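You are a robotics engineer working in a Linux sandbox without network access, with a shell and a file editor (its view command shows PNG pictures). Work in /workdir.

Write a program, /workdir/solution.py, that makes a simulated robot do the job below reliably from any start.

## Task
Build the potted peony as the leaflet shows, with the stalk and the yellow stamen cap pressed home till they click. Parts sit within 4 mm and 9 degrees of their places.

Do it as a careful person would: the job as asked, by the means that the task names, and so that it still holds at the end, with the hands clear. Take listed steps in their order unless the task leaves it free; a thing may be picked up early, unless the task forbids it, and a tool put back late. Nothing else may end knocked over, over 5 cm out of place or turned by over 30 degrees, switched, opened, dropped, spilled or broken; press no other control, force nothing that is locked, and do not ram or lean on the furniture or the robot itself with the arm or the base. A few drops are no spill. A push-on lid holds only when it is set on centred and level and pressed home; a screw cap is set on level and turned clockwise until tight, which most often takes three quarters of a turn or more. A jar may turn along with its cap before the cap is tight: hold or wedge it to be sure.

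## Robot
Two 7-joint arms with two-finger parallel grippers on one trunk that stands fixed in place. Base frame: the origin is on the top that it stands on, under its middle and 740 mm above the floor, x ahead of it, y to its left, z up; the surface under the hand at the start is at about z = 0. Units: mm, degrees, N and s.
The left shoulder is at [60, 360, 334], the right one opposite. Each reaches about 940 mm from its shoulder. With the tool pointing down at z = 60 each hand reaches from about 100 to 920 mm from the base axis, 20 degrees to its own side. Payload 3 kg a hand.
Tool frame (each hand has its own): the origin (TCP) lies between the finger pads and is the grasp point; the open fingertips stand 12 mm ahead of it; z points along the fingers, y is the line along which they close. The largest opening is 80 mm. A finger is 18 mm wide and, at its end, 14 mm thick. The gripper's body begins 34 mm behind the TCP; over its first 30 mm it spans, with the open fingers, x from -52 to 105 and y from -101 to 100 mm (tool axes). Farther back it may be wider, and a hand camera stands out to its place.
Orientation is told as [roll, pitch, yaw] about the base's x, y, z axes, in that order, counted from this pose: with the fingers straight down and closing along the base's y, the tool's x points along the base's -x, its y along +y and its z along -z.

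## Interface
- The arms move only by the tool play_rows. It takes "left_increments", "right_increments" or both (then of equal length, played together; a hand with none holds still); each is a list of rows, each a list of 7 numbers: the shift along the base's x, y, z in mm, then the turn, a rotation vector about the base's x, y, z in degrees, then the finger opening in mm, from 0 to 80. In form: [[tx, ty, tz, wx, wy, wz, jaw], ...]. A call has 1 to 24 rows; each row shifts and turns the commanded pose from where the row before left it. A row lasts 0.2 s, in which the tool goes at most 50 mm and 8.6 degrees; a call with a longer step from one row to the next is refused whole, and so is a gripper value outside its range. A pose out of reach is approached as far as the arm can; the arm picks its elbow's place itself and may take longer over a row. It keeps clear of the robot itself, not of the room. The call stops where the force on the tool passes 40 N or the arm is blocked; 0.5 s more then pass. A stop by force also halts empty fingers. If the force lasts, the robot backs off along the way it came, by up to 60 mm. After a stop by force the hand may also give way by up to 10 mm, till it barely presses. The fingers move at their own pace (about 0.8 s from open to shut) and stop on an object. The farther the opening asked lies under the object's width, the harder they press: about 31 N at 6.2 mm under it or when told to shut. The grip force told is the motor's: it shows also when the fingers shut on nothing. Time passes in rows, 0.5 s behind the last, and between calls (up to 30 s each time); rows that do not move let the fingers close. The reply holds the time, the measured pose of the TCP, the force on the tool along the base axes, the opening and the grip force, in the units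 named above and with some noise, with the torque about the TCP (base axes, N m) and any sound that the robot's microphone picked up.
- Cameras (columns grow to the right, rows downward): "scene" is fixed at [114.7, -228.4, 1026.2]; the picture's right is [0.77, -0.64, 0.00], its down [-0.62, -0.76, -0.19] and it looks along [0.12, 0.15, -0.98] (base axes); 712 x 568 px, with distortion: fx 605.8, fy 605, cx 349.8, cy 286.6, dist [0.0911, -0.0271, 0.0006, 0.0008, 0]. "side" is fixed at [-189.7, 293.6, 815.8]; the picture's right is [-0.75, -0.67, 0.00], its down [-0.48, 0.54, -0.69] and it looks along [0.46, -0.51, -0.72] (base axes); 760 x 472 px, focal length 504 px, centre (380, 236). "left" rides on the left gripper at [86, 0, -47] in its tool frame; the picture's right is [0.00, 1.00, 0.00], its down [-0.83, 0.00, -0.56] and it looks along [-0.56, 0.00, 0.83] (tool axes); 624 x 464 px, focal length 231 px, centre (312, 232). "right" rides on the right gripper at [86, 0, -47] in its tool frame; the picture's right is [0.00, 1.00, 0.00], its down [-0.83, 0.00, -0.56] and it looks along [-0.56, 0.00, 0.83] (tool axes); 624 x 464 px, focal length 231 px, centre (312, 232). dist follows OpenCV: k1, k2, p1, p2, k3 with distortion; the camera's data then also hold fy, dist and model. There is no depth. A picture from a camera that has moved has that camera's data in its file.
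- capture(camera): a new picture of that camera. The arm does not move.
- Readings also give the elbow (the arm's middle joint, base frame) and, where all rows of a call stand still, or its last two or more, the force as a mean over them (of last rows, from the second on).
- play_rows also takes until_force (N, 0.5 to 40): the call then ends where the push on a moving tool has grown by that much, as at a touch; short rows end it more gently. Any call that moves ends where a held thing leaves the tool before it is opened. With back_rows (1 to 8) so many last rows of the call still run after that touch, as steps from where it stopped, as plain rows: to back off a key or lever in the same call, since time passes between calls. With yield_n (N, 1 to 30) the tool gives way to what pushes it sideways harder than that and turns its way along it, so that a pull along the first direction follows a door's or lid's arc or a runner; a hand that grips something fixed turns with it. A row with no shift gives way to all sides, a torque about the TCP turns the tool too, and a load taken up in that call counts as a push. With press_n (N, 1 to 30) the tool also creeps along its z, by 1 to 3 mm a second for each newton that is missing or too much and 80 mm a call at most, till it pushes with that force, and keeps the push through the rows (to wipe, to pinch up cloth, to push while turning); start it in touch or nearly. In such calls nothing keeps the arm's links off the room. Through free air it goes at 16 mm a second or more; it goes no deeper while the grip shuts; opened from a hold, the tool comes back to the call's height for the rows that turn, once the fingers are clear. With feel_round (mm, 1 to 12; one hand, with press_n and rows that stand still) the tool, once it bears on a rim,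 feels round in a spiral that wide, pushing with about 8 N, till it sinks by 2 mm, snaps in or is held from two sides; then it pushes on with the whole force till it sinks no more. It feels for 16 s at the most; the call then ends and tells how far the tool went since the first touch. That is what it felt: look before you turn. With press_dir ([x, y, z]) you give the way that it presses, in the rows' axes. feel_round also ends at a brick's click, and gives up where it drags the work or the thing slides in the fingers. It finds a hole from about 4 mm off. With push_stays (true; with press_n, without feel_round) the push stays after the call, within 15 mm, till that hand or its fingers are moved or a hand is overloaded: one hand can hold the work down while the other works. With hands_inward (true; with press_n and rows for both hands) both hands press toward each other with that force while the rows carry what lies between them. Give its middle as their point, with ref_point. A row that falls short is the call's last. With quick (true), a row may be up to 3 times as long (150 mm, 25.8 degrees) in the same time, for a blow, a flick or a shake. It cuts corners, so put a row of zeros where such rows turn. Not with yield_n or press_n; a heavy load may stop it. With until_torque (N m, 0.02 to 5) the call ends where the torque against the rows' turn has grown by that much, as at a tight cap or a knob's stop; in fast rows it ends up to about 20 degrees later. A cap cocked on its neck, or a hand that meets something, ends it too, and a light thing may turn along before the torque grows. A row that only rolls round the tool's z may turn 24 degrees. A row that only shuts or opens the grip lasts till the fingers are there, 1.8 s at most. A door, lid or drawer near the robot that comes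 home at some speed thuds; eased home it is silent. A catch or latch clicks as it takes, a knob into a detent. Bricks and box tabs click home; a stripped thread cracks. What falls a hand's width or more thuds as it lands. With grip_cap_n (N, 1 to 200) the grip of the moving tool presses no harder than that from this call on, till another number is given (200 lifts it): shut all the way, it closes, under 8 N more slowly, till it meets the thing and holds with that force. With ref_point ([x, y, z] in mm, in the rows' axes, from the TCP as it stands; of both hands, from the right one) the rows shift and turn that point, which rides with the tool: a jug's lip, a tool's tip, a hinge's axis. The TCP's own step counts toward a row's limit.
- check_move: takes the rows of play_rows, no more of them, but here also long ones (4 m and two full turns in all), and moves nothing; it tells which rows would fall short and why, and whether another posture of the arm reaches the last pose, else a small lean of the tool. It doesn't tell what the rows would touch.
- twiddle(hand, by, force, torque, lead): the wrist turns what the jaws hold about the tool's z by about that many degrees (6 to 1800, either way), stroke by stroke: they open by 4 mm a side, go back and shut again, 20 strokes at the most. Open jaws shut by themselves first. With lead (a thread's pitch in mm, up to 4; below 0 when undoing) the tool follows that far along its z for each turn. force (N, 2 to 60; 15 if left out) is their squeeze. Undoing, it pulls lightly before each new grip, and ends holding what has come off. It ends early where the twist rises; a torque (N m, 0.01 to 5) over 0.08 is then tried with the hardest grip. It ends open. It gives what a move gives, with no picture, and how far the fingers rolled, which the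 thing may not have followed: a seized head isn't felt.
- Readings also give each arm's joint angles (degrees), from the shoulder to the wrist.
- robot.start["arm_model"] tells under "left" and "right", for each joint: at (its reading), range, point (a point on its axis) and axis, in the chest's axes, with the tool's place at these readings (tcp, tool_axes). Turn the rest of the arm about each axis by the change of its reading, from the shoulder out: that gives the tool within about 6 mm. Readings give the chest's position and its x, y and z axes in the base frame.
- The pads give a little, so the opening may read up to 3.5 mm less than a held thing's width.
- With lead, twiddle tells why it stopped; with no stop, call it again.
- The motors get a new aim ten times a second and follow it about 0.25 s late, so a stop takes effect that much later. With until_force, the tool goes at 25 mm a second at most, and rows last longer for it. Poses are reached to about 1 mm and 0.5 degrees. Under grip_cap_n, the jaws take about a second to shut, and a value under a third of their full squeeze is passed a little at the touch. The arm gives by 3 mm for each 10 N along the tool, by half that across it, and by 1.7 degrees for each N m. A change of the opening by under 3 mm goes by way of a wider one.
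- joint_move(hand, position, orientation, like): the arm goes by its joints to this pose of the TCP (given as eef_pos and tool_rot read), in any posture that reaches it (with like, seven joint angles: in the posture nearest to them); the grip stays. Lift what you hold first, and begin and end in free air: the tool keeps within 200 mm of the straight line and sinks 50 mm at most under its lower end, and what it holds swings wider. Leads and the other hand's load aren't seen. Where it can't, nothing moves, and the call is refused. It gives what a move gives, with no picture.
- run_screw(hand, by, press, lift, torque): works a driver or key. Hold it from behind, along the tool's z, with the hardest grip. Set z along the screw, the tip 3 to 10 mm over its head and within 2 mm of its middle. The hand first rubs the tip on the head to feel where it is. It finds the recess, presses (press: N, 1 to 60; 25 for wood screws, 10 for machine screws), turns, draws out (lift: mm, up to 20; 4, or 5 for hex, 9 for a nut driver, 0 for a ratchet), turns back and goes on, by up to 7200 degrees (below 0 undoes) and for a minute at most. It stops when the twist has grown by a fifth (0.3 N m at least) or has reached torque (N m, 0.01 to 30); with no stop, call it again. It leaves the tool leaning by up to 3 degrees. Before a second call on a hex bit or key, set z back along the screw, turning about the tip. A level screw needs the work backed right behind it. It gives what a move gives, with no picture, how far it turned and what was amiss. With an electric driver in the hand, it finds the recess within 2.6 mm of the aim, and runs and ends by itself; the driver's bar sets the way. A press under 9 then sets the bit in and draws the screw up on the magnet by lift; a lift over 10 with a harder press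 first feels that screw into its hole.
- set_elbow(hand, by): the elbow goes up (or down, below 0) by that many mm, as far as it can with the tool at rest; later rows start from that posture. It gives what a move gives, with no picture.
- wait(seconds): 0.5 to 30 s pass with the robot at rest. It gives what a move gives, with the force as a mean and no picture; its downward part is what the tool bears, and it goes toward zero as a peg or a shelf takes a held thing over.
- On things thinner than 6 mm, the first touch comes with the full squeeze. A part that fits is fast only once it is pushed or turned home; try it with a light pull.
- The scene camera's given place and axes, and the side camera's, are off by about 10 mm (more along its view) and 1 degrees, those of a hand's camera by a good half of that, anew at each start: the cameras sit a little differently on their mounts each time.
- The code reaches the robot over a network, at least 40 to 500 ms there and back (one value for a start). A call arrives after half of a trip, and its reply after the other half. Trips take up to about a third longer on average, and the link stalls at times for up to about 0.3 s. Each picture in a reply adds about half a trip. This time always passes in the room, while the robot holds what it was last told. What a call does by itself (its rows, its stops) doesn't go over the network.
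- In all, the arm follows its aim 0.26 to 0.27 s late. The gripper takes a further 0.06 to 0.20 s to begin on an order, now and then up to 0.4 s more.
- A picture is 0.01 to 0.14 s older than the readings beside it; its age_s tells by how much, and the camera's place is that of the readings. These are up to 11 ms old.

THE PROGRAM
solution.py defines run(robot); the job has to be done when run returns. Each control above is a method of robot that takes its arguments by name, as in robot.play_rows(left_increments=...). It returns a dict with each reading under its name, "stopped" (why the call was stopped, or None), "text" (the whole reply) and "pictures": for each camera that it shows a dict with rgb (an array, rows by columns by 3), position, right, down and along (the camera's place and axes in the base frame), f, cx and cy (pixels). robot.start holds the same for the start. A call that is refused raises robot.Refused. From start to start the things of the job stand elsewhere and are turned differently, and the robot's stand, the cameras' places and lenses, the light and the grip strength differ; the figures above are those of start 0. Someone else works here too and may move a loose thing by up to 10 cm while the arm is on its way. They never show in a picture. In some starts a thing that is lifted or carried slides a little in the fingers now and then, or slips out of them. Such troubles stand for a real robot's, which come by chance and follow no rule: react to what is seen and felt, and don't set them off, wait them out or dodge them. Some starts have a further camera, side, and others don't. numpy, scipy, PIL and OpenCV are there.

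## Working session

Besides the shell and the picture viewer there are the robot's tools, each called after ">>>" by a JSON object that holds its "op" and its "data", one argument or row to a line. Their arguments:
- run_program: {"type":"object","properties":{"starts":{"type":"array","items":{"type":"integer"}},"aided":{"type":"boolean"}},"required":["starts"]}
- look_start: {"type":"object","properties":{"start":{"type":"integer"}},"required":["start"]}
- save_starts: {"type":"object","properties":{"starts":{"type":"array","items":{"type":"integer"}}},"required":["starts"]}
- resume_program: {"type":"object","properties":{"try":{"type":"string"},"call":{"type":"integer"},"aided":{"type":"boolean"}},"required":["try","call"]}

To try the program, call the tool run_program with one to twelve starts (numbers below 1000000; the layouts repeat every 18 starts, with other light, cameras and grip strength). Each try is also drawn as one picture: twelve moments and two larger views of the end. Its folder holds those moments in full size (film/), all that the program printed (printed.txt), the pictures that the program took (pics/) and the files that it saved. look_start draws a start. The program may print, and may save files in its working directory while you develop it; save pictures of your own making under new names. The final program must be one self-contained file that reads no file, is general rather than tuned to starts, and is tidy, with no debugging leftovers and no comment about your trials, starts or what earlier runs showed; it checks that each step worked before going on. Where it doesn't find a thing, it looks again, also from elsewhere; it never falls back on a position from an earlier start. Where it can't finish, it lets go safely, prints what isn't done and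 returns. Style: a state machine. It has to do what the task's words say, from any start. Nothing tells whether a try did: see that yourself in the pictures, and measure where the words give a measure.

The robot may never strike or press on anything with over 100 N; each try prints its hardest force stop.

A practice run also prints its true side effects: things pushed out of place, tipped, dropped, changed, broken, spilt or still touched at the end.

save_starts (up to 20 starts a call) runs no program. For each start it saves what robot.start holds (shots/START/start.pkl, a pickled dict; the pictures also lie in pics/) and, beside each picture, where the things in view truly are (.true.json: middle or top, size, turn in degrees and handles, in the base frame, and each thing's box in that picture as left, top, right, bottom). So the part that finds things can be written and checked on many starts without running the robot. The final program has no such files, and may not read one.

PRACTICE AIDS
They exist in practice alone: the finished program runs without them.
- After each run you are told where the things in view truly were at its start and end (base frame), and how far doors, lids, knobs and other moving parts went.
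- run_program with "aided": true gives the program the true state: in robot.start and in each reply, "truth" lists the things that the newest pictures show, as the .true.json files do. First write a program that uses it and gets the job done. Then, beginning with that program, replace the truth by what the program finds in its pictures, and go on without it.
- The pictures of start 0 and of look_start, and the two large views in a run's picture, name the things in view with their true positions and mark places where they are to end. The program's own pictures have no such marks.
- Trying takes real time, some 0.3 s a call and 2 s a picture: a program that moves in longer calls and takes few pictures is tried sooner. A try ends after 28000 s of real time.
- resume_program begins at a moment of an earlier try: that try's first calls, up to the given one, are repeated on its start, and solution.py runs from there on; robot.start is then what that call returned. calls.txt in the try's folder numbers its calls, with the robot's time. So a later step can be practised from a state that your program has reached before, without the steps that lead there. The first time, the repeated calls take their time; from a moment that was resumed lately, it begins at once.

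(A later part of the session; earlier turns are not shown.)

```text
truly, at the start (base frame, mm): weighted pot middle [213.0, -67.0, 40.0], turned -167.0 degrees; large leaf spray middle [431.0, 180.0, 18.0], turned -90.0 degrees; stem sleeve middle [287.0, 100.0, 21.0], turned 21.0 degrees; small leaf spray middle [258.0, 280.0, 12.0], turned -94.0 degrees; stem sleeve middle [191.0, 110.0, 13.0], turned 54.0 degrees; calyx middle [434.0, 2.0, 15.0], turned 94.0 degrees; large petal ring middle [435.0, -140.0, 24.0], turned -90.0 degrees; medium petal ring middle [272.0, -275.0, 24.0], turned -34.0 degrees; small petal ring middle [149.0, 180.0, 14.0], turned 148.0 degrees; flower stalk middle [481.0, -251.0, 113.0], turned -90.0 degrees; stamen cap middle [306.0, -146.0, 18.0], turned 43.0 degrees; teal t-shirt middle [493.0, -472.0, 26.0]; leaflet middle [625.0, 0.0, 133.0], turned -90.0 degrees; shirt basket middle [495.0, -480.0, 30.0], turned -90.0 degrees; folded teal t-shirt middle [450.0, 415.0, 31.0], turned -89.0 degrees; folded teal t-shirt middle [460.0, 420.0, 10.0], turned -91.0 degrees
truly, at the end (base frame, mm): weighted pot middle [246.0, -47.0, 41.0], turned -171.0 degrees; large leaf spray middle [259.0, -40.0, 110.0], turned 24.0 degrees; stem sleeve middle [246.0, -48.0, 128.0], turned -21.0 degrees; small leaf spray middle [255.0, -53.0, 150.0], turned -36.0 degrees; stem sleeve middle [245.0, -47.0, 169.0], turned 161.0 degrees; calyx middle [244.0, -45.0, 189.0], turned 146.0 degrees; large petal ring middle [246.0, -46.0, 212.0], turned 135.0 degrees; medium petal ring middle [246.0, -46.0, 228.0], turned -95.0 degrees; small petal ring middle [246.0, -47.0, 241.0], turned 74.0 degrees; flower stalk middle [246.0, -47.0, 149.0],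 turned -45.0 degrees; stamen cap middle [245.0, -47.0, 255.0], turned 58.0 degrees; folded teal t-shirt middle [450.0, 415.0, 31.0], turned -89.0 degrees; teal t-shirt middle [493.0, -472.0, 26.0]; folded teal t-shirt middle [460.0, 420.0, 10.0], turned -91.0 degrees; shirt basket middle [495.0, -480.0, 30.0], turned -90.0 degrees
-0.9, 0.2] 54.00
[1053.1 c571] release ['small petal ring'] left s114 cpu 254
[1056.7 c574] check ['small petal ring'] left s115 cpu 254
[1056.7 c574] no route
[1056.7 c574]   options 3 left
[1081.2 c585]   fit [92, 93] [0.68 0.86] [69. 69.] [87.] [245.1 -46.4 227.6] z[-0.   -0.02  1.  ]
[1081.2 c585]   seat [-0.89  1.29 -0.89] 1.14 0.00
[1081.2 c585] next_part ['small petal ring'] left s116 cpu 260
[1081.2 c585] find ['stamen cap'] left s117 cpu 260
[1091.8 c592]   fit [94, 95] [1.03 0.98] [78. 78.] [111. 112. 112. 112.] [ 306.4 -145.9    8.4] z[-0.003  0.006  1.   ]
[1091.8 c592]   bore [7.66] [21] 0.87
[1091.8 c592] pick ['stamen cap'] right s118 cpu 265
[1107.9 c599]   still at [0.73] [97] [0. 0. 0.]
[1114.2 c603]   shut 14.60 15 [ 0.05 -0.18 -0.2 ] 12.00
[1116.8 c605] deliver ['stamen cap'] right s119 cpu 267
[1116.8 c605] carry ['stamen cap'] right s120 cpu 267
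[1116.8 c606] refused right [  27.   15.   -6.  148. -134.  -18.   68.] [  7.   9. -32. 142. -85. -13. -21.]
[1121.4 c609] refused right [  5.  10. -30. 142. -86. -13. -20.] [ 31. -14. -15. 149. -38.  21. -37.]
[1127.2 c613] aim ['stamen cap'] right s121 cpu 267
[1139.6 c621]   fit [97, 98] [0.6  0.47] [42. 42.] [20.] [245.4 -47.2   8.9] z[ 0. -0.  1.]
[1139.6 c621]   fit [97, 98] [0.62 0.63] [51. 55.] [30. 30. 30. 30.] [245.9 -47.5 317.5] z[-0.012  0.026  1.   ]
[1139.6 c621]   eyes [(140, 141), (80, 140)]
[1139.6 c621]   in hand [-0.87  0.2  -0.95] tilt 0.05 tcp r,h 0.54 21.99 lean 12.05 was 12.00
[1139.6 c621]   plant [-0.51  0.39  0.97] [245.45 -47.34 254.93]
[1139.6 c621] thread ['stamen cap'] right s122 cpu 271
[1150.1 c626]   threaded 5 4.12 [0.0, 0.3, 0.0] 14.60
[1150.1 c626] release ['stamen cap'] right s123 cpu 271
[1153.7 c629] check ['stamen cap'] right s124 cpu 271
[1168.9 c639]   fit [99, 100] [0.78 0.72] [80. 80.] [63.] [244.7 -48.  246.8] z[0.015 0.026 1.   ]
[1168.9 c639]   seat [-0.76 -0.61  1.36] 1.71 0.01
[1168.9 c639] press_home ['stamen cap'] right s125 cpu 273
[1186.7 c646] heard snap
[1186.7 c646]   pressed [ 0.45  0.54 10.07] [0.2, -0.2, 0.5]
[1188.6 c647]   pressed [0.25 1.04 9.77] [0.0, -2.9, 22.2]
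[1190.4 c648] check ['stamen cap'] right s126 cpu 273
[1211.1 c659]   fit [101, 102] [0.73 0.76] [79. 80.] [70.] [245.7 -47.7 245.3] z[-0.001  0.048  0.999]
[1211.1 c659]   seat [ 0.25 -0.39 -0.15] 2.73 -0.01
[1211.1 c659] next_part ['stamen cap'] right s127 cpu 275
[1211.1 c659] finish [] right s128 cpu 275
The peony is built.
[1214.4 c660] cpu 272.14 pictures 102 MB 304

start 44: the program ran to its end; ended at 1070 s after 596 calls; force stops 0; side effects: none; picture: runs/021_start44/film.png
truly, at the start (base frame, mm): weighted pot middle [377.0, -30.0, 41.0], turned -70.0 degrees; large leaf spray middle [431.0, 130.0, 18.0], turned -90.0 degrees; stem sleeve middle [178.0, 190.0, 13.0], turned 72.0 degrees; small leaf spray middle [139.0, 96.0, 10.0], turned 97.0 degrees; stem sleeve middle [471.0, 228.0, 21.0], turned -107.0 degrees; calyx middle [291.0, 80.0, 15.0], turned -94.0 degrees; large petal ring middle [435.0, -190.0, 24.0], turned -90.0 degrees; medium petal ring middle [300.0, -226.0, 24.0], turned -54.0 degrees; small petal ring middle [184.0, -23.0, 14.0], turned -86.0 degrees; flower stalk middle [482.0, -301.0, 113.0], turned -90.0 degrees; stamen cap middle [287.0, -339.0, 10.0], turned -135.0 degrees; leaflet middle [632.0, -38.0, 133.0], turned -90.0 degrees; folded teal t-shirt middle [450.0, 365.0, 31.0], turned -89.0 degrees; teal t-shirt middle [493.0, -522.0, 26.0]; shirt basket middle [495.0, -530.0, 30.0], turned -90.0 degrees; folded teal t-shirt middle [460.0, 370.0, 10.0], turned -91.0 degrees
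truly, at the end (base frame, mm): weighted pot middle [377.0, -30.0, 41.0], turned -70.0 degrees; large leaf spray middle [363.0, -23.0, 110.0], turned 152.0 degrees; stem sleeve middle [377.0, -30.0, 169.0], turned 120.0 degrees; small leaf spray middle [388.0, -35.0, 150.0], turned -27.0 degrees; stem sleeve middle [378.0, -30.0, 128.0], turned -112.0 degrees; calyx middle [374.0, -31.0, 189.0], turned -160.0 degrees; large petal ring middle [377.0, -31.0, 212.0], turned -52.0 degrees; medium petal ring middle [377.0, -31.0, 228.0], turned 136.0 degrees; small petal ring middle [376.0, -30.0, 241.0], turned -135.0 degrees; flower stalk middle [377.0, -30.0, 149.0], turned -60.0 degrees; stamen cap middle [377.0, -30.0, 255.0], turned -14.0 degrees; folded teal t-shirt middle [450.0, 365.0, 31.0], turned -89.0 degrees; folded teal t-shirt middle [460.0, 370.0, 10.0], turned -91.0 degrees; teal t-shirt middle [493.0, -522.0, 26.0]
06
[919.4 c511]   threaded 18 19.13 [-0.3, 1.7, 0.7] 54.80
[919.4 c511] release ['small petal ring'] right s98 cpu 206
[923.3 c514] check ['small petal ring'] right s99 cpu 206
[933.5 c522]   fit [82, 83] [0.73 0.77] [69. 69.] [99.] [376.  -30.  227.5] z[0.033 0.01  0.999]
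[933.5 c522]   seat [-0.89 -0.33 -0.79] 1.97 0.22
[933.5 c522] next_part ['small petal ring'] right s100 cpu 207
[933.5 c522] find ['stamen cap'] right s101 cpu 207
[954.4 c533]   fit [84, 85] [0.83 0.72] [77. 78.] [78. 78. 78. 78.] [ 286.6 -338.5    0.3] z[-0.002  0.023  1.   ]
[954.4 c533]   bore [1.54] [21] 0.90
[954.4 c533] pick ['stamen cap'] right s102 cpu 211
[966.5 c538]   still at [0.81] [95] [0. 0. 0.]
[972.2 c542]   drift right [-14.  15.  32. 159. 137. -11. -90.] [ 23.   4. -21.  -0.  -5.   7.   8.] [ 22.   4. -21.  -1.   0.   6.   2.]
[974.6 c544]   shut 14.10 15 [ 0.2  -0.86  0.5 ] 0.00
[977.2 c546] deliver ['stamen cap'] right s103 cpu 212
[977.2 c546] carry ['stamen cap'] right s104 cpu 212
[979.0 c548] refused right [ -29.   10.   50.  153.  149.  -22. -122.] [-12.  -5.  44. 144.  81.  20. -89.]
[986.0 c552] aim ['stamen cap'] right s105 cpu 213
[995.3 c559]   fit [87, 88] [0.56 0.52] [42. 42.] [20.] [376.8 -29.7   8.4] z[-0.    -0.001  1.   ]
[995.3 c559]   fit [87, 88] [0.62 0.72] [56. 48.] [38. 38. 38. 45.] [377.  -30.4 315.6] z[0.004 0.085 0.996]
[995.3 c559]   eyes [(99, 140), (40, 137)]
[995.3 c559]   in hand [-0.11  0.1   0.5 ] tilt 0.02 tcp r,h 0.24 23.50 lean 0.02 was 0.00
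[995.3 c559]   plant [-0.18 -0.21  0.64] [376.69 -29.87 254.4 ]
[995.3 c559] thread ['stamen cap'] right s106 cpu 216
[1005.9 c564]   threaded 7 6.29 [0.1, -0.4, -0.5] 14.10
[1005.9 c564] release ['stamen cap'] right s107 cpu 216
[1009.8 c567] check ['stamen cap'] right s108 cpu 216
[1026.1 c576]   fit [89, 90] [0.67 0.76] [80. 80.] [59.] [376.7 -29.7 246.9] z[0.01  0.003 1.   ]
[1026.1 c576]   seat [-0.01  0.17  2.04] 0.58 0.21
[1026.1 c576] press_home ['stamen cap'] right s109 cpu 218
[1048.5 c585] heard snap
[1048.5 c585]   pressed [ 1.31 -0.13 10.5 ] [0.3, 0.2, 1.3]
[1050.3 c586]   pressed [ 1.11  1.27 10.3 ] [-0.8, -3.8, 22.7]
[1052.0 c587] check ['stamen cap'] right s110 cpu 218
[1066.6 c595]   fit [91, 92] [0.76 0.74] [79. 80.] [63.] [376.8 -29.7 245.9] z[-0.025  0.009  1.   ]
[1066.6 c595]   seat [0.09 0.14 1.05] 1.53 0.15
[1066.6 c595] next_part ['stamen cap'] right s111 cpu 219
[1066.6 c595] finish [] right s112 cpu 219
The peony is built.
[1070.3 c596] cpu 216.92 pictures 92 MB 322

start 45: the program ran to its end; ended at 1772 s after 854 calls; force stops 0; side effects: none; picture: runs/021_start45/film.png
truly, at the start (base frame, mm): weighted pot middle [345.0, 0.0, 41.0], turned -90.0 degrees; large leaf spray middle [431.0, 180.0, 18.0], turned -90.0 degrees; stem sleeve middle [245.0, 79.0, 21.0], turned -89.0 degrees; small leaf spray middle [260.0, 256.0, 18.0], turned 158.0 degrees; stem sleeve middle [429.0, -21.0, 21.0], turned -60.0 degrees; calyx middle [250.0, -29.0, 15.0], turned 36.0 degrees; large petal ring middle [435.0, -140.0, 24.0], turned -90.0 degrees; medium petal ring middle [219.0, -327.0, 16.0], turned 35.0 degrees; small petal ring middle [161.0, -10.0, 14.0], turned 164.0 degrees; flower stalk middle [482.0,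 -251.0, 113.0], turned -90.0 degrees; stamen cap middle [207.0, -136.0, 8.0], turned 93.0 degrees; leaflet middle [625.0, 0.0, 133.0], turned -90.0 degrees; teal t-shirt middle [493.0, -472.0, 26.0]; shirt basket middle [495.0, -480.0, 30.0], turned -90.0 degrees; folded teal t-shirt middle [450.0, 415.0, 31.0], turned -89.0 degrees; folded teal t-shirt middle [460.0, 420.0, 10.0], turned -91.0 degrees
truly, at the end (base frame, mm): weighted pot middle [345.0, 0.0, 41.0], turned -90.0 degrees; large leaf spray middle [346.0, -15.0, 110.0], turned -90.0 degrees; stem sleeve middle [346.0, 0.0, 128.0], turned 93.0 degrees; small leaf spray middle [356.0, -6.0, 150.0], turned -31.0 degrees; stem sleeve middle [345.0, 0.0, 169.0], turned -109.0 degrees; calyx middle [344.0, 1.0, 189.0], turned 118.0 degrees; large petal ring middle [345.0, -1.0, 212.0], turned -44.0 degrees; medium petal ring middle [346.0, 0.0, 228.0], turned -141.0 degrees; small petal ring middle [346.0, 0.0, 241.0], turned 134.0 degrees; flower stalk middle [345.0, 0.0, 149.0], turned -60.0 degrees; stamen cap middle [345.0, 0.0, 255.0], turned 157.0 degrees; folded teal t-shirt middle [450.0, 415.0, 31.0], turned -89.0 degrees; folded teal t-shirt middle [460.0, 420.0, 10.0], turned -91.0 degrees; teal t-shirt middle [493.0, -472.0, 26.0]; shirt basket middle [495.0, -480.0, 30.0], turned -90.0 degrees
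ore [1.28] [21] 0.90
[1583.5 c757] pick ['stamen cap'] left s132 cpu 334
[1603.7 c765]   still at [0.86] [95] [0. 0. 0.]
[1613.2 c771]   shut 14.00 15 [-0.3  -0.36 -0.5 ] 0.00
[1616.2 c773] deliver ['stamen cap'] right s133 cpu 336
[1616.2 c773] move_aside ['stamen cap'] right s134 cpu 336
[1626.5 c778] find ['stamen cap'] right s135 cpu 337
[1645.7 c789]   fit [110, 111] [1.04 0.99] [77. 77.] [111. 111. 111. 111.] [ 318.5 -224.5    8.2] z[-0.002  0.002  1.   ]
[1645.7 c789]   bore [4.28] [21] 0.91
[1645.7 c789] pick ['stamen cap'] left s136 cpu 342
[1665.3 c796]   still at [0.79] [95] [ 0. -1.  0.]
[1674.7 c802]   shut 14.00 15 [ 0.74  0.16 -0.1 ] 0.00
[1677.7 c804] deliver ['stamen cap'] right s137 cpu 343
[1677.7 c804] carry ['stamen cap'] right s138 cpu 343
[1677.7 c805] refused right [ -2.  18.  38. 146. 149. -23.   4.] [-11. -22.  43. 128.  77.   5. -18.]
[1677.7 c806] refused right [ -2.  18.  38. 146. 149. -23.   4.] [ -7.  -2.  40. 137. 113.  -9.  -7.]
[1681.9 c809] refused right [ -4.  -2.  38. 137. 113.  -9.  -8.] [-11. -22.  43. 128.  77.   5. -18.]
[1689.4 c813] aim ['stamen cap'] right s139 cpu 343
[1700.5 c820]   fit [113, 114] [0.58 0.55] [42. 42.] [22.] [344.9  -0.5   8.3] z[ 0.    -0.001  1.   ]
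[1700.5 c820]   fit [113, 114] [0.89 0.77] [37. 54.] [49. 50. 48. 48.] [345.4   0.5 316.5] z[-0.013  0.019  1.   ]
[1700.5 c820]   eyes [(79, 124), (117, 123)]
[1700.5 c820]   in hand [-0.82  0.11 -0.64] tilt 0.08 tcp r,h 0.75 22.25 lean 0.07 was 0.00
[1700.5 c820]   plant [-0.22 -0.27  0.83] [344.92  -0.62 254.34]
[1700.5 c820] thread ['stamen cap'] right s140 cpu 347
[1710.3 c823]   threaded 7 7.39 [-0.5, -0.3, 0.7] 14.00
[1710.3 c823] release ['stamen cap'] right s141 cpu 347
[1714.8 c826] check ['stamen cap'] right s142 cpu 347
[1728.2 c834]   fit [115, 116] [0.7  0.74] [79. 80.] [56.] [345.4  -0.3 246.2] z[-0.018  0.001  1.   ]
[1728.2 c834]   seat [0.46 0.3  1.37] 1.01 -0.10
[1728.2 c834] press_home ['stamen cap'] right s143 cpu 349
[1750.8 c843] heard snap
[1750.8 c843]   pressed [ 0.48  0.72 10.46] [-0.4, -0.1, 1.2]
[1752.9 c844]   pressed [ 0.08  0.22 10.16] [-0.5, 3.2, 22.1]
[1754.8 c845] check ['stamen cap'] left s144 cpu 349
[1766.0 c852]   fit [117, 118] [0.71 0.77] [79. 79.] [68.] [345.7  -0.2 245.8] z[-0.029  0.021  0.999]
[1766.0 c852]   seat [0.73 0.45 0.95] 2.04 -0.06
[1766.0 c852] next_part ['stamen cap'] left s145 cpu 350
[1766.0 c852] finish [] left s146 cpu 350
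The peony is built.
[1771.6 c854] cpu 348.27 pictures 118 MB 305

start 51: the program ran to its end; ended at 1361 s after 742 calls; force stops 0; side effects: none; picture: runs/021_start51/film.png
truly, at the start (base frame, mm): weighted pot middle [297.0, -67.0, 41.0], turned -173.0 degrees; large leaf spray middle [431.0, 180.0, 18.0], turned -90.0 degrees; stem sleeve middle [408.0, 99.0, 21.0], turned -78.0 degrees; small leaf spray middle [248.0, 279.0, 13.0], turned -104.0 degrees; stem sleeve middle [443.0, 275.0, 21.0], turned 169.0 degrees; calyx middle [279.0, 139.0, 15.0], turned 32.0 degrees; large petal ring middle [435.0, -140.0, 24.0], turned -90.0 degrees; medium petal ring middle [274.0, -194.0, 24.0], turned 97.0 degrees; small petal ring middle [232.0, -325.0, 14.0], turned 98.0 degrees; flower stalk middle [481.0, -251.0, 113.0], turned -90.0 degrees; stamen cap middle [201.0, -41.0, 8.0], turned -70.0 degrees; teal t-shirt middle [493.0, -472.0, 26.0]; shirt basket middle [495.0, -480.0, 30.0], turned -90.0 degrees; leaflet middle [625.0, 0.0, 133.0], turned -90.0 degrees; folded teal t-shirt middle [450.0, 415.0, 31.0], turned -89.0 degrees
truly, at the end (base frame, mm): weighted pot middle [297.0, -67.0, 41.0], turned -173.0 degrees; large leaf spray middle [286.0, -57.0, 110.0], turned 135.0 degrees; stem sleeve middle [297.0, -67.0, 128.0], turned 133.0 degrees; small leaf spray middle [306.0, -75.0, 150.0], turned -46.0 degrees; stem sleeve middle [297.0, -67.0, 169.0], turned 160.0 degrees; calyx middle [296.0, -65.0, 189.0], turned 117.0 degrees; large petal ring middle [298.0, -67.0, 212.0], turned -15.0 degrees; medium petal ring middle [297.0, -68.0, 228.0], turned 67.0 degrees; small petal ring middle [298.0, -67.0, 241.0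], turned 172.0 degrees; flower stalk middle [297.0, -67.0, 149.0], turned -60.0 degrees; stamen cap middle [297.0, -67.0, 255.0], turned -165.0 degrees; folded teal t-shirt middle [450.0, 415.0, 31.0], turned -89.0 degrees; teal t-shirt middle [493.0, -472.0, 26.0]; folded teal t-shirt middle [460.0, 419.0, 10.0], turned -91.0 degrees; shirt basket middle [495.0, -480.0, 30.0], turned -90.0 degrees
04.6 c658]   in hand [ 0.26 -0.23 -0.84] tilt 2.15 tcp r,h 0.56 23.12 lean 10.28 was 12.00
[1204.6 c658]   plant [ 0.02 -0.07 -0.04] [297.18 -67.4  253.98]
[1204.6 c658] thread ['small petal ring'] right s119 cpu 267
[1215.7 c663]   threaded 13 12.69 [-0.1, -0.2, 0.4] 53.20
[1215.7 c663] release ['small petal ring'] right s120 cpu 267
[1219.7 c666] check ['small petal ring'] right s121 cpu 267
[1230.8 c674]   fit [98, 99] [0.83 0.87] [69. 69.] [89.] [296.7 -68.4 227.8] z[0.018 0.033 0.999]
[1230.8 c674]   seat [-0.5  -0.98 -0.72] 2.18 -0.01
[1230.8 c674] next_part ['small petal ring'] right s122 cpu 269
[1230.8 c674] find ['stamen cap'] right s123 cpu 269
[1249.9 c683]   fit [100, 101] [0.99 0.95] [78. 76.] [103.  58. 102. 103.] [470.8 -24.9   8.8] z[ 0.002 -0.009  1.   ]
[1249.9 c683]   bore [3.25] [21] 0.92
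[1249.9 c683] pick ['stamen cap'] right s124 cpu 274
[1266.3 c688]   still at [0.85] [93] [0. 0. 0.]
[1274.7 c694]   shut 13.80 15 [0.49 0.07 0.3 ] 12.00
[1277.3 c696] deliver ['stamen cap'] right s125 cpu 276
[1277.3 c696] carry ['stamen cap'] right s126 cpu 276
[1282.5 c699] aim ['stamen cap'] right s127 cpu 277
[1295.4 c707]   fit [103, 104] [0.53 0.54] [42. 42.] [20.] [296.8 -67.3   8.6] z[ 0. -0.  1.]
[1295.4 c707]   fit [103, 104] [0.91 0.73] [36. 57.] [53. 53. 51. 52.] [296.8 -67.8 316.2] z[-0.007  0.018  1.   ]
[1295.4 c707]   eyes [(60, 126), (118, 126)]
[1295.4 c707]   in hand [ 0.57  0.11 -0.09] tilt 0.08 tcp r,h 0.75 22.79 lean 11.93 was 12.00
[1295.4 c707]   plant [-0.27  0.08  0.6 ] [296.91 -67.32 254.58]
[1295.4 c707] thread ['stamen cap'] right s128 cpu 282
[1306.6 c712]   threaded 7 7.27 [-0.4, 0.7, 0.4] 13.80
[1306.6 c712] release ['stamen cap'] right s129 cpu 282
[1310.5 c715] check ['stamen cap'] right s130 cpu 282
[1324.6 c724]   fit [105, 106] [0.74 0.75] [80. 80.] [69.] [297.3 -67.2 246.7] z[-0.012  0.018  1.   ]
[1324.6 c724]   seat [0.4  0.11 1.63] 1.26 -0.07
[1324.6 c724] press_home ['stamen cap'] right s131 cpu 283
[1339.4 c731] heard snap
[1339.4 c731]   pressed [ 0.99  0.02 10.02] [0.2, -0.2, 0.9]
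[1341.3 c732]   pressed [ 1.09  0.72 10.12] [-0.6, -3.0, 22.5]
[1343.1 c733] check ['stamen cap'] right s132 cpu 284
[1357.5 c741]   fit [107, 108] [0.7 0.8] [79. 80.] [69.] [297.2 -67.3 245.6] z[-0.011  0.016  1.   ]
[1357.5 c741]   seat [0.3  0.04 0.52] 1.09 -0.06
[1357.5 c741] next_part ['stamen cap'] right s133 cpu 285
[1357.5 c741] finish [] right s134 cpu 285
The peony is built.
[1361.3 c742] cpu 283.08 pictures 108 MB 303
```

```bash
cd /workdir && for d in runs/021_*; do echo "== $d"; grep -v '^\[' $d/printed.txt | cut -c1-150; grep -E "STOPPED|heard (thud|pop)|heard .*pop|beware" $d/printed.txt | cut -c1-190; done
```

```text
== runs/021_start36
large leaf spray: it is not where it was seen
large leaf spray: the left arm was stopped on its way: stopped (left hand): the held thing left the tool; the commanded pose is now the measured one
upper sleeve: the left hand was stopped as it drew back
small petal ring: no free way for the arm
small petal ring: it did not go on
The peony is built.
[328.1 c163] STOPPED joint_move stopped (left hand): the held thing left the tool; the commanded pose  [([500.6, 85.0, 294.8], 0.0)] None
[509.0 c258] heard thud
[607.2 c311] heard thud
[759.3 c388] STOPPED play_rows stopped in row 1 (left hand): the held thing left the tool; the comman [([172.5, 57.5, 38.2], 0.0)] None
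[869.0 c458] heard thud
== runs/021_start37
small leaf spray: it is not to be made out in the hand
large petal ring: the hand has no room to thread it
The peony is built.
[481.5 c246] heard thud
[565.0 c296] heard thud
[859.0 c446]   beware left 32.59
== runs/021_start38
medium petal ring: it is not to be made out in the hand
medium petal ring: it is not to be made out in the hand
medium petal ring: it is not to be made out in the hand
medium petal ring: it is not to be made out in the hand
The peony is built.
[370.0 c187] heard thud
[463.4 c243] heard thud
[663.5 c351] heard thud
== runs/021_start39
small leaf spray: it is not to be made out in the hand
small leaf spray: it is not seen in its place
small leaf spray: it is not seen in its place
large petal ring: the hand has no room to thread it
The peony is built.
[338.1 c185] heard thud
== runs/021_start41
medium petal ring: it is not to be made out in the hand
medium petal ring: it is not to be made out in the hand
medium petal ring: it is not to be made out in the hand
medium petal ring: it is not to be made out in the hand
The peony is built.
[340.1 c166] heard thud
[446.0 c225] heard thud
== runs/021_start43
small leaf spray: it is not to be made out in the hand
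small leaf spray: it is not to be made out in the hand
medium petal ring: the hand has no room to thread it
The peony is built.
[344.6 c170] heard thud
[421.4 c216] heard thud
== runs/021_start44
The peony is built.
[284.0 c148] heard thud
[361.6 c194] heard thud
== runs/021_start45
upper sleeve: it is not where it was seen
small leaf spray: it is not to be made out in the hand
small leaf spray: it is not to be made out in the hand
The peony is built.
[481.5 c224] heard thud
[771.5 c356] heard thud
[1006.3 c484]   beware right 24.80
[1024.3 c498]   beware right 27.34
== runs/021_start51
stamen cap: neither hand can get at it
stamen cap: neither hand can get at it
large leaf spray: it is not to be made out in the hand
calyx: it is not to be made out in the hand
medium petal ring: it is not to be made out in the hand
The peony is built.
[241.6 c114]   beware right 36.68
[448.6 c223] heard thud
[530.9 c274] heard thud
[585.2 c307]   beware left 32.19
[594.4 c310]   beware left 32.19
[605.7 c318]   beware left 19.62
[621.6 c330]   beware right 371.67
[628.8 c336]   beware right 407.15
[645.8 c349]   beware right 371.67
[653.9 c357]   beware right 407.15
```

View /workdir/runs/021_start45/film.png

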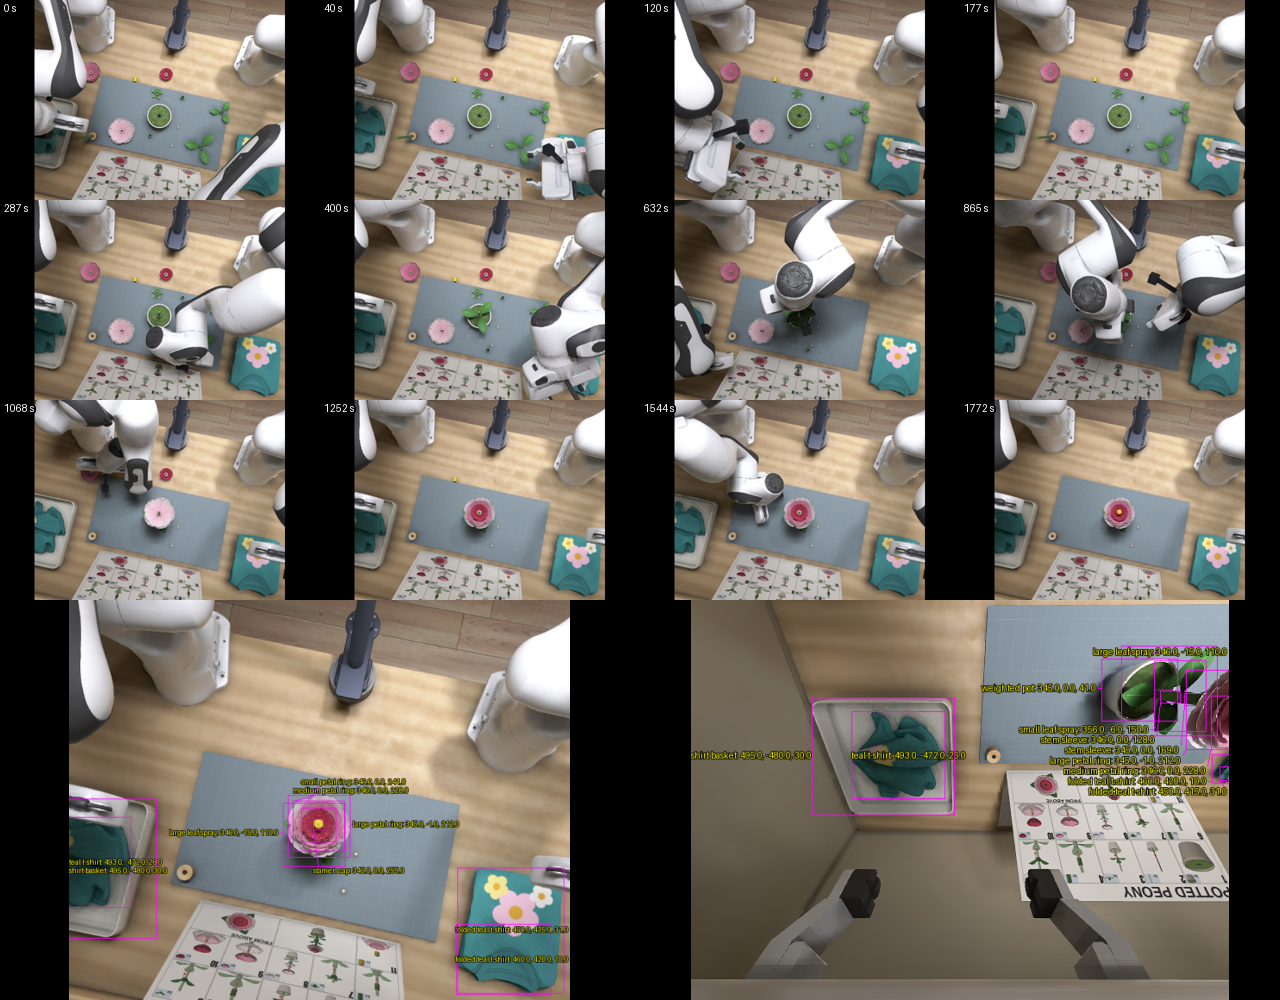

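```bash
cd /workdir && cat tmp/lib.py | head -70; grep -n -B6 "medium petal ring: it is not to be made" runs/021_start38/printed.txt | cut -c1-170 | head -50
```

```text
import sys,glob,pickle,time,subprocess
sys.path[:0]=['/workdir/tmp']
from mont import mont
exec(''.join(open(f).read() for f in sorted(glob.glob('/workdir/src/[0-9]*.py')))+'\nif "run" not in globals(): run=None\n'+open('/workdir/src/dev_tail.py').read())
def pic(run,n,camera=None):
    d=pickle.load(open(f'{run}/p{n:03d}.pkl','rb')); p=Picture.__new__(Picture); p.__dict__.update(d); p.rgb=cv2.imdecode(d['png'],1)
    if camera is not None: p.camera=camera
    return p
def dumps(pattern,tag):
    for run in sorted(glob.glob('/workdir/runs/'+pattern)):
        for f in sorted(glob.glob(run+'/d[0-9]*.pkl')):
            d=pickle.load(open(f,'rb'))
            if d['tag']==tag:
                d['pictures']=[pic(run,n,c) for n,c in zip(d['pictures'],d['cameras'])]; d['run']=run.split('/')[-1]; d['file']=f.split('/')[-1][:-4]; yield d
def label(im,t):
    im=np.ascontiguousarray(im); cv2.putText(im,t,(3,13),0,.42,(0,255,255),1); return im
def zoom(p,X,half=22,size=240,gamma=.7):
    uv=p.project(np.array(X,float)); r=half*p.focal/apply(inverse(p.camera),X)[2]
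    M=np.array([[2*r/size,0,uv[0]-r],[0,2*r/size,uv[1]-r]])
    im=cv2.warpAffine(p.rgb[:,:,::-1],M,(size,size),flags=cv2.INTER_CUBIC|cv2.WARP_INVERSE_MAP)
    return (255*(im/255.)**gamma).astype(np.uint8),(lambda q:(q-uv+r)*size/(2*r))
def save(ims,cols,name='a'): cv2.imwrite(f'/workdir/tmp/{name}.png',mont(ims,cols))
def overlay(p,outline,P,half=22,size=240,X=None,text=''):
    X=apply(P,outline.points[0]*Z) if X is None else X
    im,m=zoom(p,X,half,size); im=np.ascontiguousarray(im)
    _,px,_,sh=outline.seen(p,P[None])
    for q in m(px[0][sh[0]]): cv2.circle(im,(int(q[0]*4),int(q[1]*4)),3,(255,0,255) if outline.__dict__.get('c') is None else (0,255,255),-1,shift=2)
    return label(im,text)
def tpose(t,h):
    c=np.array(t['centre'],float)
    if 'spray' in t['name']: c-=heading(t['yaw'])*(17 if 'large' in t['name'] else 12)
    c[2]=t['foot_top_z'][0]
    return pose(c)@turn(Z,float(t['yaw']))
209-[897.0 c489] aim ['medium petal ring'] right s92 cpu 210
210-[906.1 c496]   fit [78, 79] [0.95 1.04] [82. 82.] [114.] [345.2  -0.3   7.8] z[-0.001  0.001  1.   ]
211-[906.1 c496]   fit [78, 79] [0.23 0.9 ] [69. 69.] [12.  8. 15. 15.] [341.4   3.6 322. ] z[ 0.008 -0.135  0.991]
212-[906.1 c496]   fit [78, 79] [0.38 0.25] [69. 28.] [-14. -22. -15. -31.] [389.1   7.5 326.5] z[-0.689 -0.289  0.665]
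213-[906.1 c496]   eyes [(78, 125), (1, 124)]
214-[906.1 c496]   plant [ 0.32 -0.27 -0.07] [345.    -0.01 253.75]
215:medium petal ring: it is not to be made out in the hand
--
219-[915.4 c499] aim ['medium petal ring'] right s96 cpu 215
220-[924.0 c506]   fit [80, 81] [1.01 1.03] [82. 82.] [118.] [344.9  -0.1   7.8] z[-0.001 -0.     1.   ]
221-[924.0 c506]   fit [80, 81] [0.3  0.67] [69. 69.] [ -4.  -1.   9. -13.] [340.1   4.9 320.4] z[-0.034 -0.157  0.987]
222-[924.0 c506]   fit [80, 81] [0.   0.89] [ 0. 12.] [-17. -14. -13.  -9.] [317.9 -33.2 330.3] z[0.58  0.496 0.647]
223-[924.0 c506]   eyes [(78, 124), (1, 124)]
224-[924.0 c506]   plant [-0.2  -0.14  0.02] [344.8   -0.16 253.78]
225:medium petal ring: it is not to be made out in the hand
--
229-[934.1 c509] aim ['medium petal ring'] right s100 cpu 220
230-[942.7 c516]   fit [82, 83] [0.99 1.04] [82. 82.] [117.] [344.9   0.2   7.8] z[-0.  0.  1.]
231-[942.7 c516]   fit [82, 83] [0.1  0.89] [32. 69.] [ 1.  6. 20. 14.] [340.5   2.5 320.5] z[ 0.015 -0.087  0.996]
232-[942.7 c516]   fit [82, 83] [0.   0.72] [ 0. 14.] [ -8. -10.  -5.  -7.] [315.4 -30.2 325.1] z[0.342 0.518 0.784]
233-[942.7 c516]   eyes [(80, 125), (1, 124)]
234-[942.7 c516]   plant [0.09 0.32 0.03] [344.89   0.17 253.8 ]
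235:medium petal ring: it is not to be made out in the hand
--
239-[953.7 c520] aim ['medium petal ring'] right s104 cpu 225
240-[962.1 c527]   fit [84, 85] [0.97 1.03] [82. 82.] [115.] [345.2   0.1   7.9] z[-0.001  0.     1.   ]
241-[962.1 c527]   fit [84, 85] [0.41 0.07] [69. 46.] [-23. -28. -22. -26.] [337.6 -13.1 312. ] z[0.029 0.086 0.996]
242-[962.1 c527]   fit [84, 85] [0.37 0.09] [69. 27.] [-29. -43. -35. -41.] [383.    3.8 322.8] z[-0.602 -0.226  0.766]
243-[962.1 c527]   eyes [(80, 124), (21, 125)]
244-[962.1 c527]   plant [0.16 0.01 0.12] [345.05   0.18 253.93]
245:medium petal ring: it is not to be made out in the hand
```

```bash
cd /workdir && cat src/34_outline.py
```

```text
# ---------------------------------------------------------------------------------------------------- outlines

SPACING = 1.3


@dataclass
class Outline:
    """Points on a part's edges, in the part's frame.

    A point shows if one of its two faces is turned to the camera. One with a side lies on the left or right
    silhouette of a round wall. The slack tells how far the true edge may lie off the point.
    """
    points: np.ndarray
    tangents: np.ndarray
    faces: np.ndarray
    sides: np.ndarray
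    slack: np.ndarray

    def __add__(self, other):
        return Outline(*[np.concatenate(pair) for pair in zip(vars(self).values(), vars(other).values())])

    def seen(self, picture, poses):
        """For each pose: the points, their pixels, the direction across the edge there, and which of them show."""
        rotations, places = poses[:, :3, :3], poses[:, None, :3, 3]
        eye = (picture.eye - places) @ rotations
        grazing = self.points[:, 0] / np.hypot(eye[..., 0], eye[..., 1])
        round_by = np.arctan2(eye[..., 1], eye[..., 0]) + self.sides * np.arccos(np.clip(grazing, -1, 1))
        on_wall = heading(np.degrees(round_by)) * self.points[:, :1] + self.points * Z
        local = np.where(self.sides[:, None] == 0, self.points, on_wall)
        points = local @ rotations.transpose(0, 2, 1) + places
        pixels = picture.project(points)
        along = picture.project(points + 0.1 * self.tangents @ rotations.transpose(0, 2, 1)) - pixels
        across = along[..., ::-1] * [1, -1] / (np.linalg.norm(along, axis=-1, keepdims=True) + 1e-9)
        facing = np.einsum("pni,nki->pnk", unit(eye - local), self.faces).max(-1) > 0.08
        return points, pixels, across, np.where(self.sides == 0, facing, grazing < 0.5) & picture.shows(points)


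def rim(radius, z, face, outward=True, slack=0.15):
    """A round edge of an end face that looks up (1) or down (-1); an outward one also shows from the side."""
    radial = circle(1, 0, min(60, int(2 * np.pi * radius / SPACING)))
    end = np.tile(face * Z, (len(radial), 1))
    return Outline(radius * radial + z * Z, np.cross(Z, radial), np.stack([end, radial if outward else end], 1),
                   np.zeros(len(radial)), np.full(len(radial), slack))


def wall(radius, bottom, top, slack=0.15):
    heights = np.linspace(bottom + 1, top - 1, min(30, int((top - bottom) / SPACING))).repeat(2)
    count = len(heights)
    return Outline(radius * X + heights[:, None] * Z, np.tile(Z, (count, 1)), np.zeros((count, 2, 3)),
                   np.resize([1, -1], count), np.full(count, slack))


def tube(radius, bore, bottom, top):
    return (rim(radius, top, 1) + rim(bore, top, 1, False) + wall(radius, bottom, top)
            + rim(radius, bottom, -1) + rim(bore, bottom, -1, False))


def leaves(margin, count, slack=0.3):
    """Leaves all round, the first along x, from points on one margin of it."""
    curve = CubicSpline(np.linspace(0, 1, len(margin)), margin)
    shares = np.linspace(0.08, 0.95, int(margin[-1][0] / 4) + 3)
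    copies = [turn(Z, 360 * k / count)[:3, :3] * [1, side, 1] for k in range(count) for side in (1, -1)]
    points = np.concatenate([curve(shares) @ c.T for c in copies])
    return Outline(points, np.concatenate([unit(curve(shares, 1)) @ c.T for c in copies]),
                   np.tile([Z, -Z], (len(points), 1, 1)), np.zeros(len(points)), np.full(len(points), slack))


def doubled(across):
    return np.stack([across[..., 0] ** 2 - across[..., 1] ** 2, 2 * across[..., 0] * across[..., 1]], -1)


def agreement(outline, pictures, poses, wide=False):
    """How well edges in the pictures run along the outline at each pose: the sum, and over how many points."""
    total, count = 0, 0
    for picture in pictures:
        _, pixels, across, shown = outline.seen(picture, poses)
        likeness = (sample(picture.wide_edges if wide else picture.edges, pixels) * doubled(across)).sum(-1)
        total, count = total + (likeness * shown).sum(1), count + shown.sum(1)
    return total, count


def best_shift(outline, pictures, guess, reach):
    """The guess shifted, within the reach along each axis, to where the outline fits best, and its merit."""
    shifts = np.stack(np.meshgrid(*[np.linspace(-r, r, 2 * int(r / 0.7) + 1) for r in reach]), -1).reshape(-1, 3)
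    pivot, merits = apply(guess, outline.points[0] * Z), np.zeros(len(shifts))
    for picture in pictures:
        _, pixels, across, shown = [a[0] for a in outline.seen(picture, guess[None])]
        if not shown.any():
            continue
        moves = np.clip(picture.project(pivot + shifts) - picture.project(pivot), -100, 100)
        corner, start = np.floor(pixels[shown].min(0)), np.floor(moves.min(0))
        spots = np.round(pixels[shown] - corner).astype(int)
        stencil = np.zeros((*(spots.max(0)[::-1] + 1), 2), np.float32)
        np.add.at(stencil, (spots[:, 1], spots[:, 0]), doubled(across[shown]))
        size = (spots.max(0) + moves.max(0) - start).astype(int) + 3
        window = cv2.warpAffine(picture.edges, np.c_[np.eye(2), -corner - start], tuple(size))
        merits += sample(cv2.matchTemplate(window, stencil, cv2.TM_CCORR), moves - start) - 0.3 * shown.sum()
    return merits.max(), shifted(guess, shifts[merits.argmax()])


def turned_about(p, pivot, rotations):
    """The pose turned about a point on its z, by each of the rotations in its own axes."""
    return p @ pose(pivot * Z) @ rotations @ pose(-pivot * Z)


def leanings(most, step):
    """Rotations that lean z in all directions, by up to so many degrees."""
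    return np.array([pose()] + [turn(heading(azimuth), float(step * k)) for k in range(1, int(most / step) + 1)
                                for azimuth in np.arange(6 * k) * 60 / k])


def refine(outline, pictures, guess, firmness):
    """The pose that lays the outline on the nearest edges; its axis stays within about so many degrees."""
    found, steps = guess, np.arange(-5, 5.1, 0.5)
    for width in 2.5, 2, 1.5, 1.2, 1, 1, 1:
        pivot = apply(found, outline.points[0] * Z)
        axis = np.outer(found[:3, 2], found[:3, 2])
        terms = [np.eye(3, 6) * 0.3, np.c_[np.zeros((3, 3)), (np.eye(3) - axis) * 57 / firmness + 5 * axis]]
        misses = [np.zeros(3), np.cross(found[:3, 2], guess[:3, 2]) * 57 / firmness]
        for picture in pictures:
            points, pixels, across, shown = [a[0] for a in outline.seen(picture, found[None])]
            points, pixels, across = points[shown], pixels[shown], across[shown]
            lines = pixels[:, None] + steps[:, None] * across[:, None]
            dx, dy = [sample(slope, lines) * across[:, None, [k]] for k, slope in enumerate(picture.slopes)]
            strength = np.linalg.norm(dx + dy, axis=-1)
            before, peak, after = strength[:, :-2], strength[:, 1:-1], strength[:, 2:]
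            offsets = steps[1:-1] + 0.25 * (after - before) / np.maximum(2 * peak - before - after, 1e-6)
            rates = np.stack([((picture.project(points + 0.01 * way) - pixels) * across).sum(1) * 100
                              for way in np.eye(3)], 1)
            slack = np.hypot(outline.slack[shown] * np.linalg.norm(rates, axis=1), 0.3)[:, None]
            trust = ((peak >= before) & (peak > after)) * peak ** 2 / (peak ** 2 + FAINT ** 2) \
                * np.exp(-0.5 * (offsets / (2 * width * slack)) ** 2)
            pick = np.arange(len(points)), trust.argmax(1)
            weights = np.sqrt(trust[pick]) / slack[:, 0] / 3
            terms.append(np.c_[rates, np.cross(points - pivot, rates)] * weights[:, None])
            misses.append(offsets[pick] * weights)
        step = np.linalg.lstsq(np.concatenate(terms), np.concatenate(misses), rcond=None)[0]
        found = pose(pivot + step[:3], Rotation.from_rotvec(step[3:]).as_matrix()) @ pose(-pivot) @ found
    return found


@dataclass(eq=False)
class Shape:
    """What a thing is known by in a picture: a small core, and all its edges, which repeat so often round its axis."""
    core: Outline
    whole: Outline
    folds: int = 0

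    def swing(self, pictures, guess):
        """The guess leant and spun about its core to where the far edges fit best."""
        spins = turn(Z, np.arange(0, 360 / self.folds, 3.0) if self.folds else np.zeros(1))
        rotations = (leanings(12, 3)[:, None] @ spins).reshape(-1, 4, 4)
        poses = turned_about(guess, self.core.points[0, 2], rotations)
        total, count = agreement(self.whole, pictures, poses, wide=True)
        return poses[np.argmax(total - 0.2 * count)]

    def merit(self, pictures, place):
        total, count = agreement(self.whole, pictures, place[None])
        return total[0] - 0.3 * count[0]

    def fit(self, pictures, guesses, reach, firmness=15):
        """The pose near one of the guesses that the pictures bear out, or None; what was expected needs less proof."""
        placed = sorted((best_shift(self.core, pictures, guess, reach) for guess in guesses), key=lambda p: -p[0])
        poses = [refine(self.core, pictures, p, min(firmness, 5)) for _, p in placed[:4]]
        if self.whole is not self.core:
            poses = [refine(self.whole, pictures, self.swing(pictures, p), firmness) for p in poses]
        best = max(poses, key=lambda p: self.merit(pictures, p))
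        total, count = np.array([agreement(self.core, [picture], best[None]) for picture in pictures])[..., 0].T
        surprise = np.linalg.norm(apply(best - guesses[0], self.core.points[0] * Z))
        need = count * (0.38 if len(guesses) == 1 and surprise < 2.5 else 0.5)
        dbg_fit(self, pictures, poses, best, total, count)  #DBG
        return best if (total >= 0.8 * need).all() and total.sum() > need.sum() and count.min() >= 10 else None

    def still_at(self, picture, place):
        """Whether the picture gives no cause to doubt that the thing is at this place."""
        nearest = best_shift(self.whole, [picture], place, (2, 2, 0))[1]
        total, count = agreement(self.whole, [picture], nearest[None])
        dbg("  still at", total / np.maximum(count, 1), count, nearest[:3, 3] - place[:3, 3])  #DBG
        return count[0] < 25 or total[0] > 0.3 * count[0]
```

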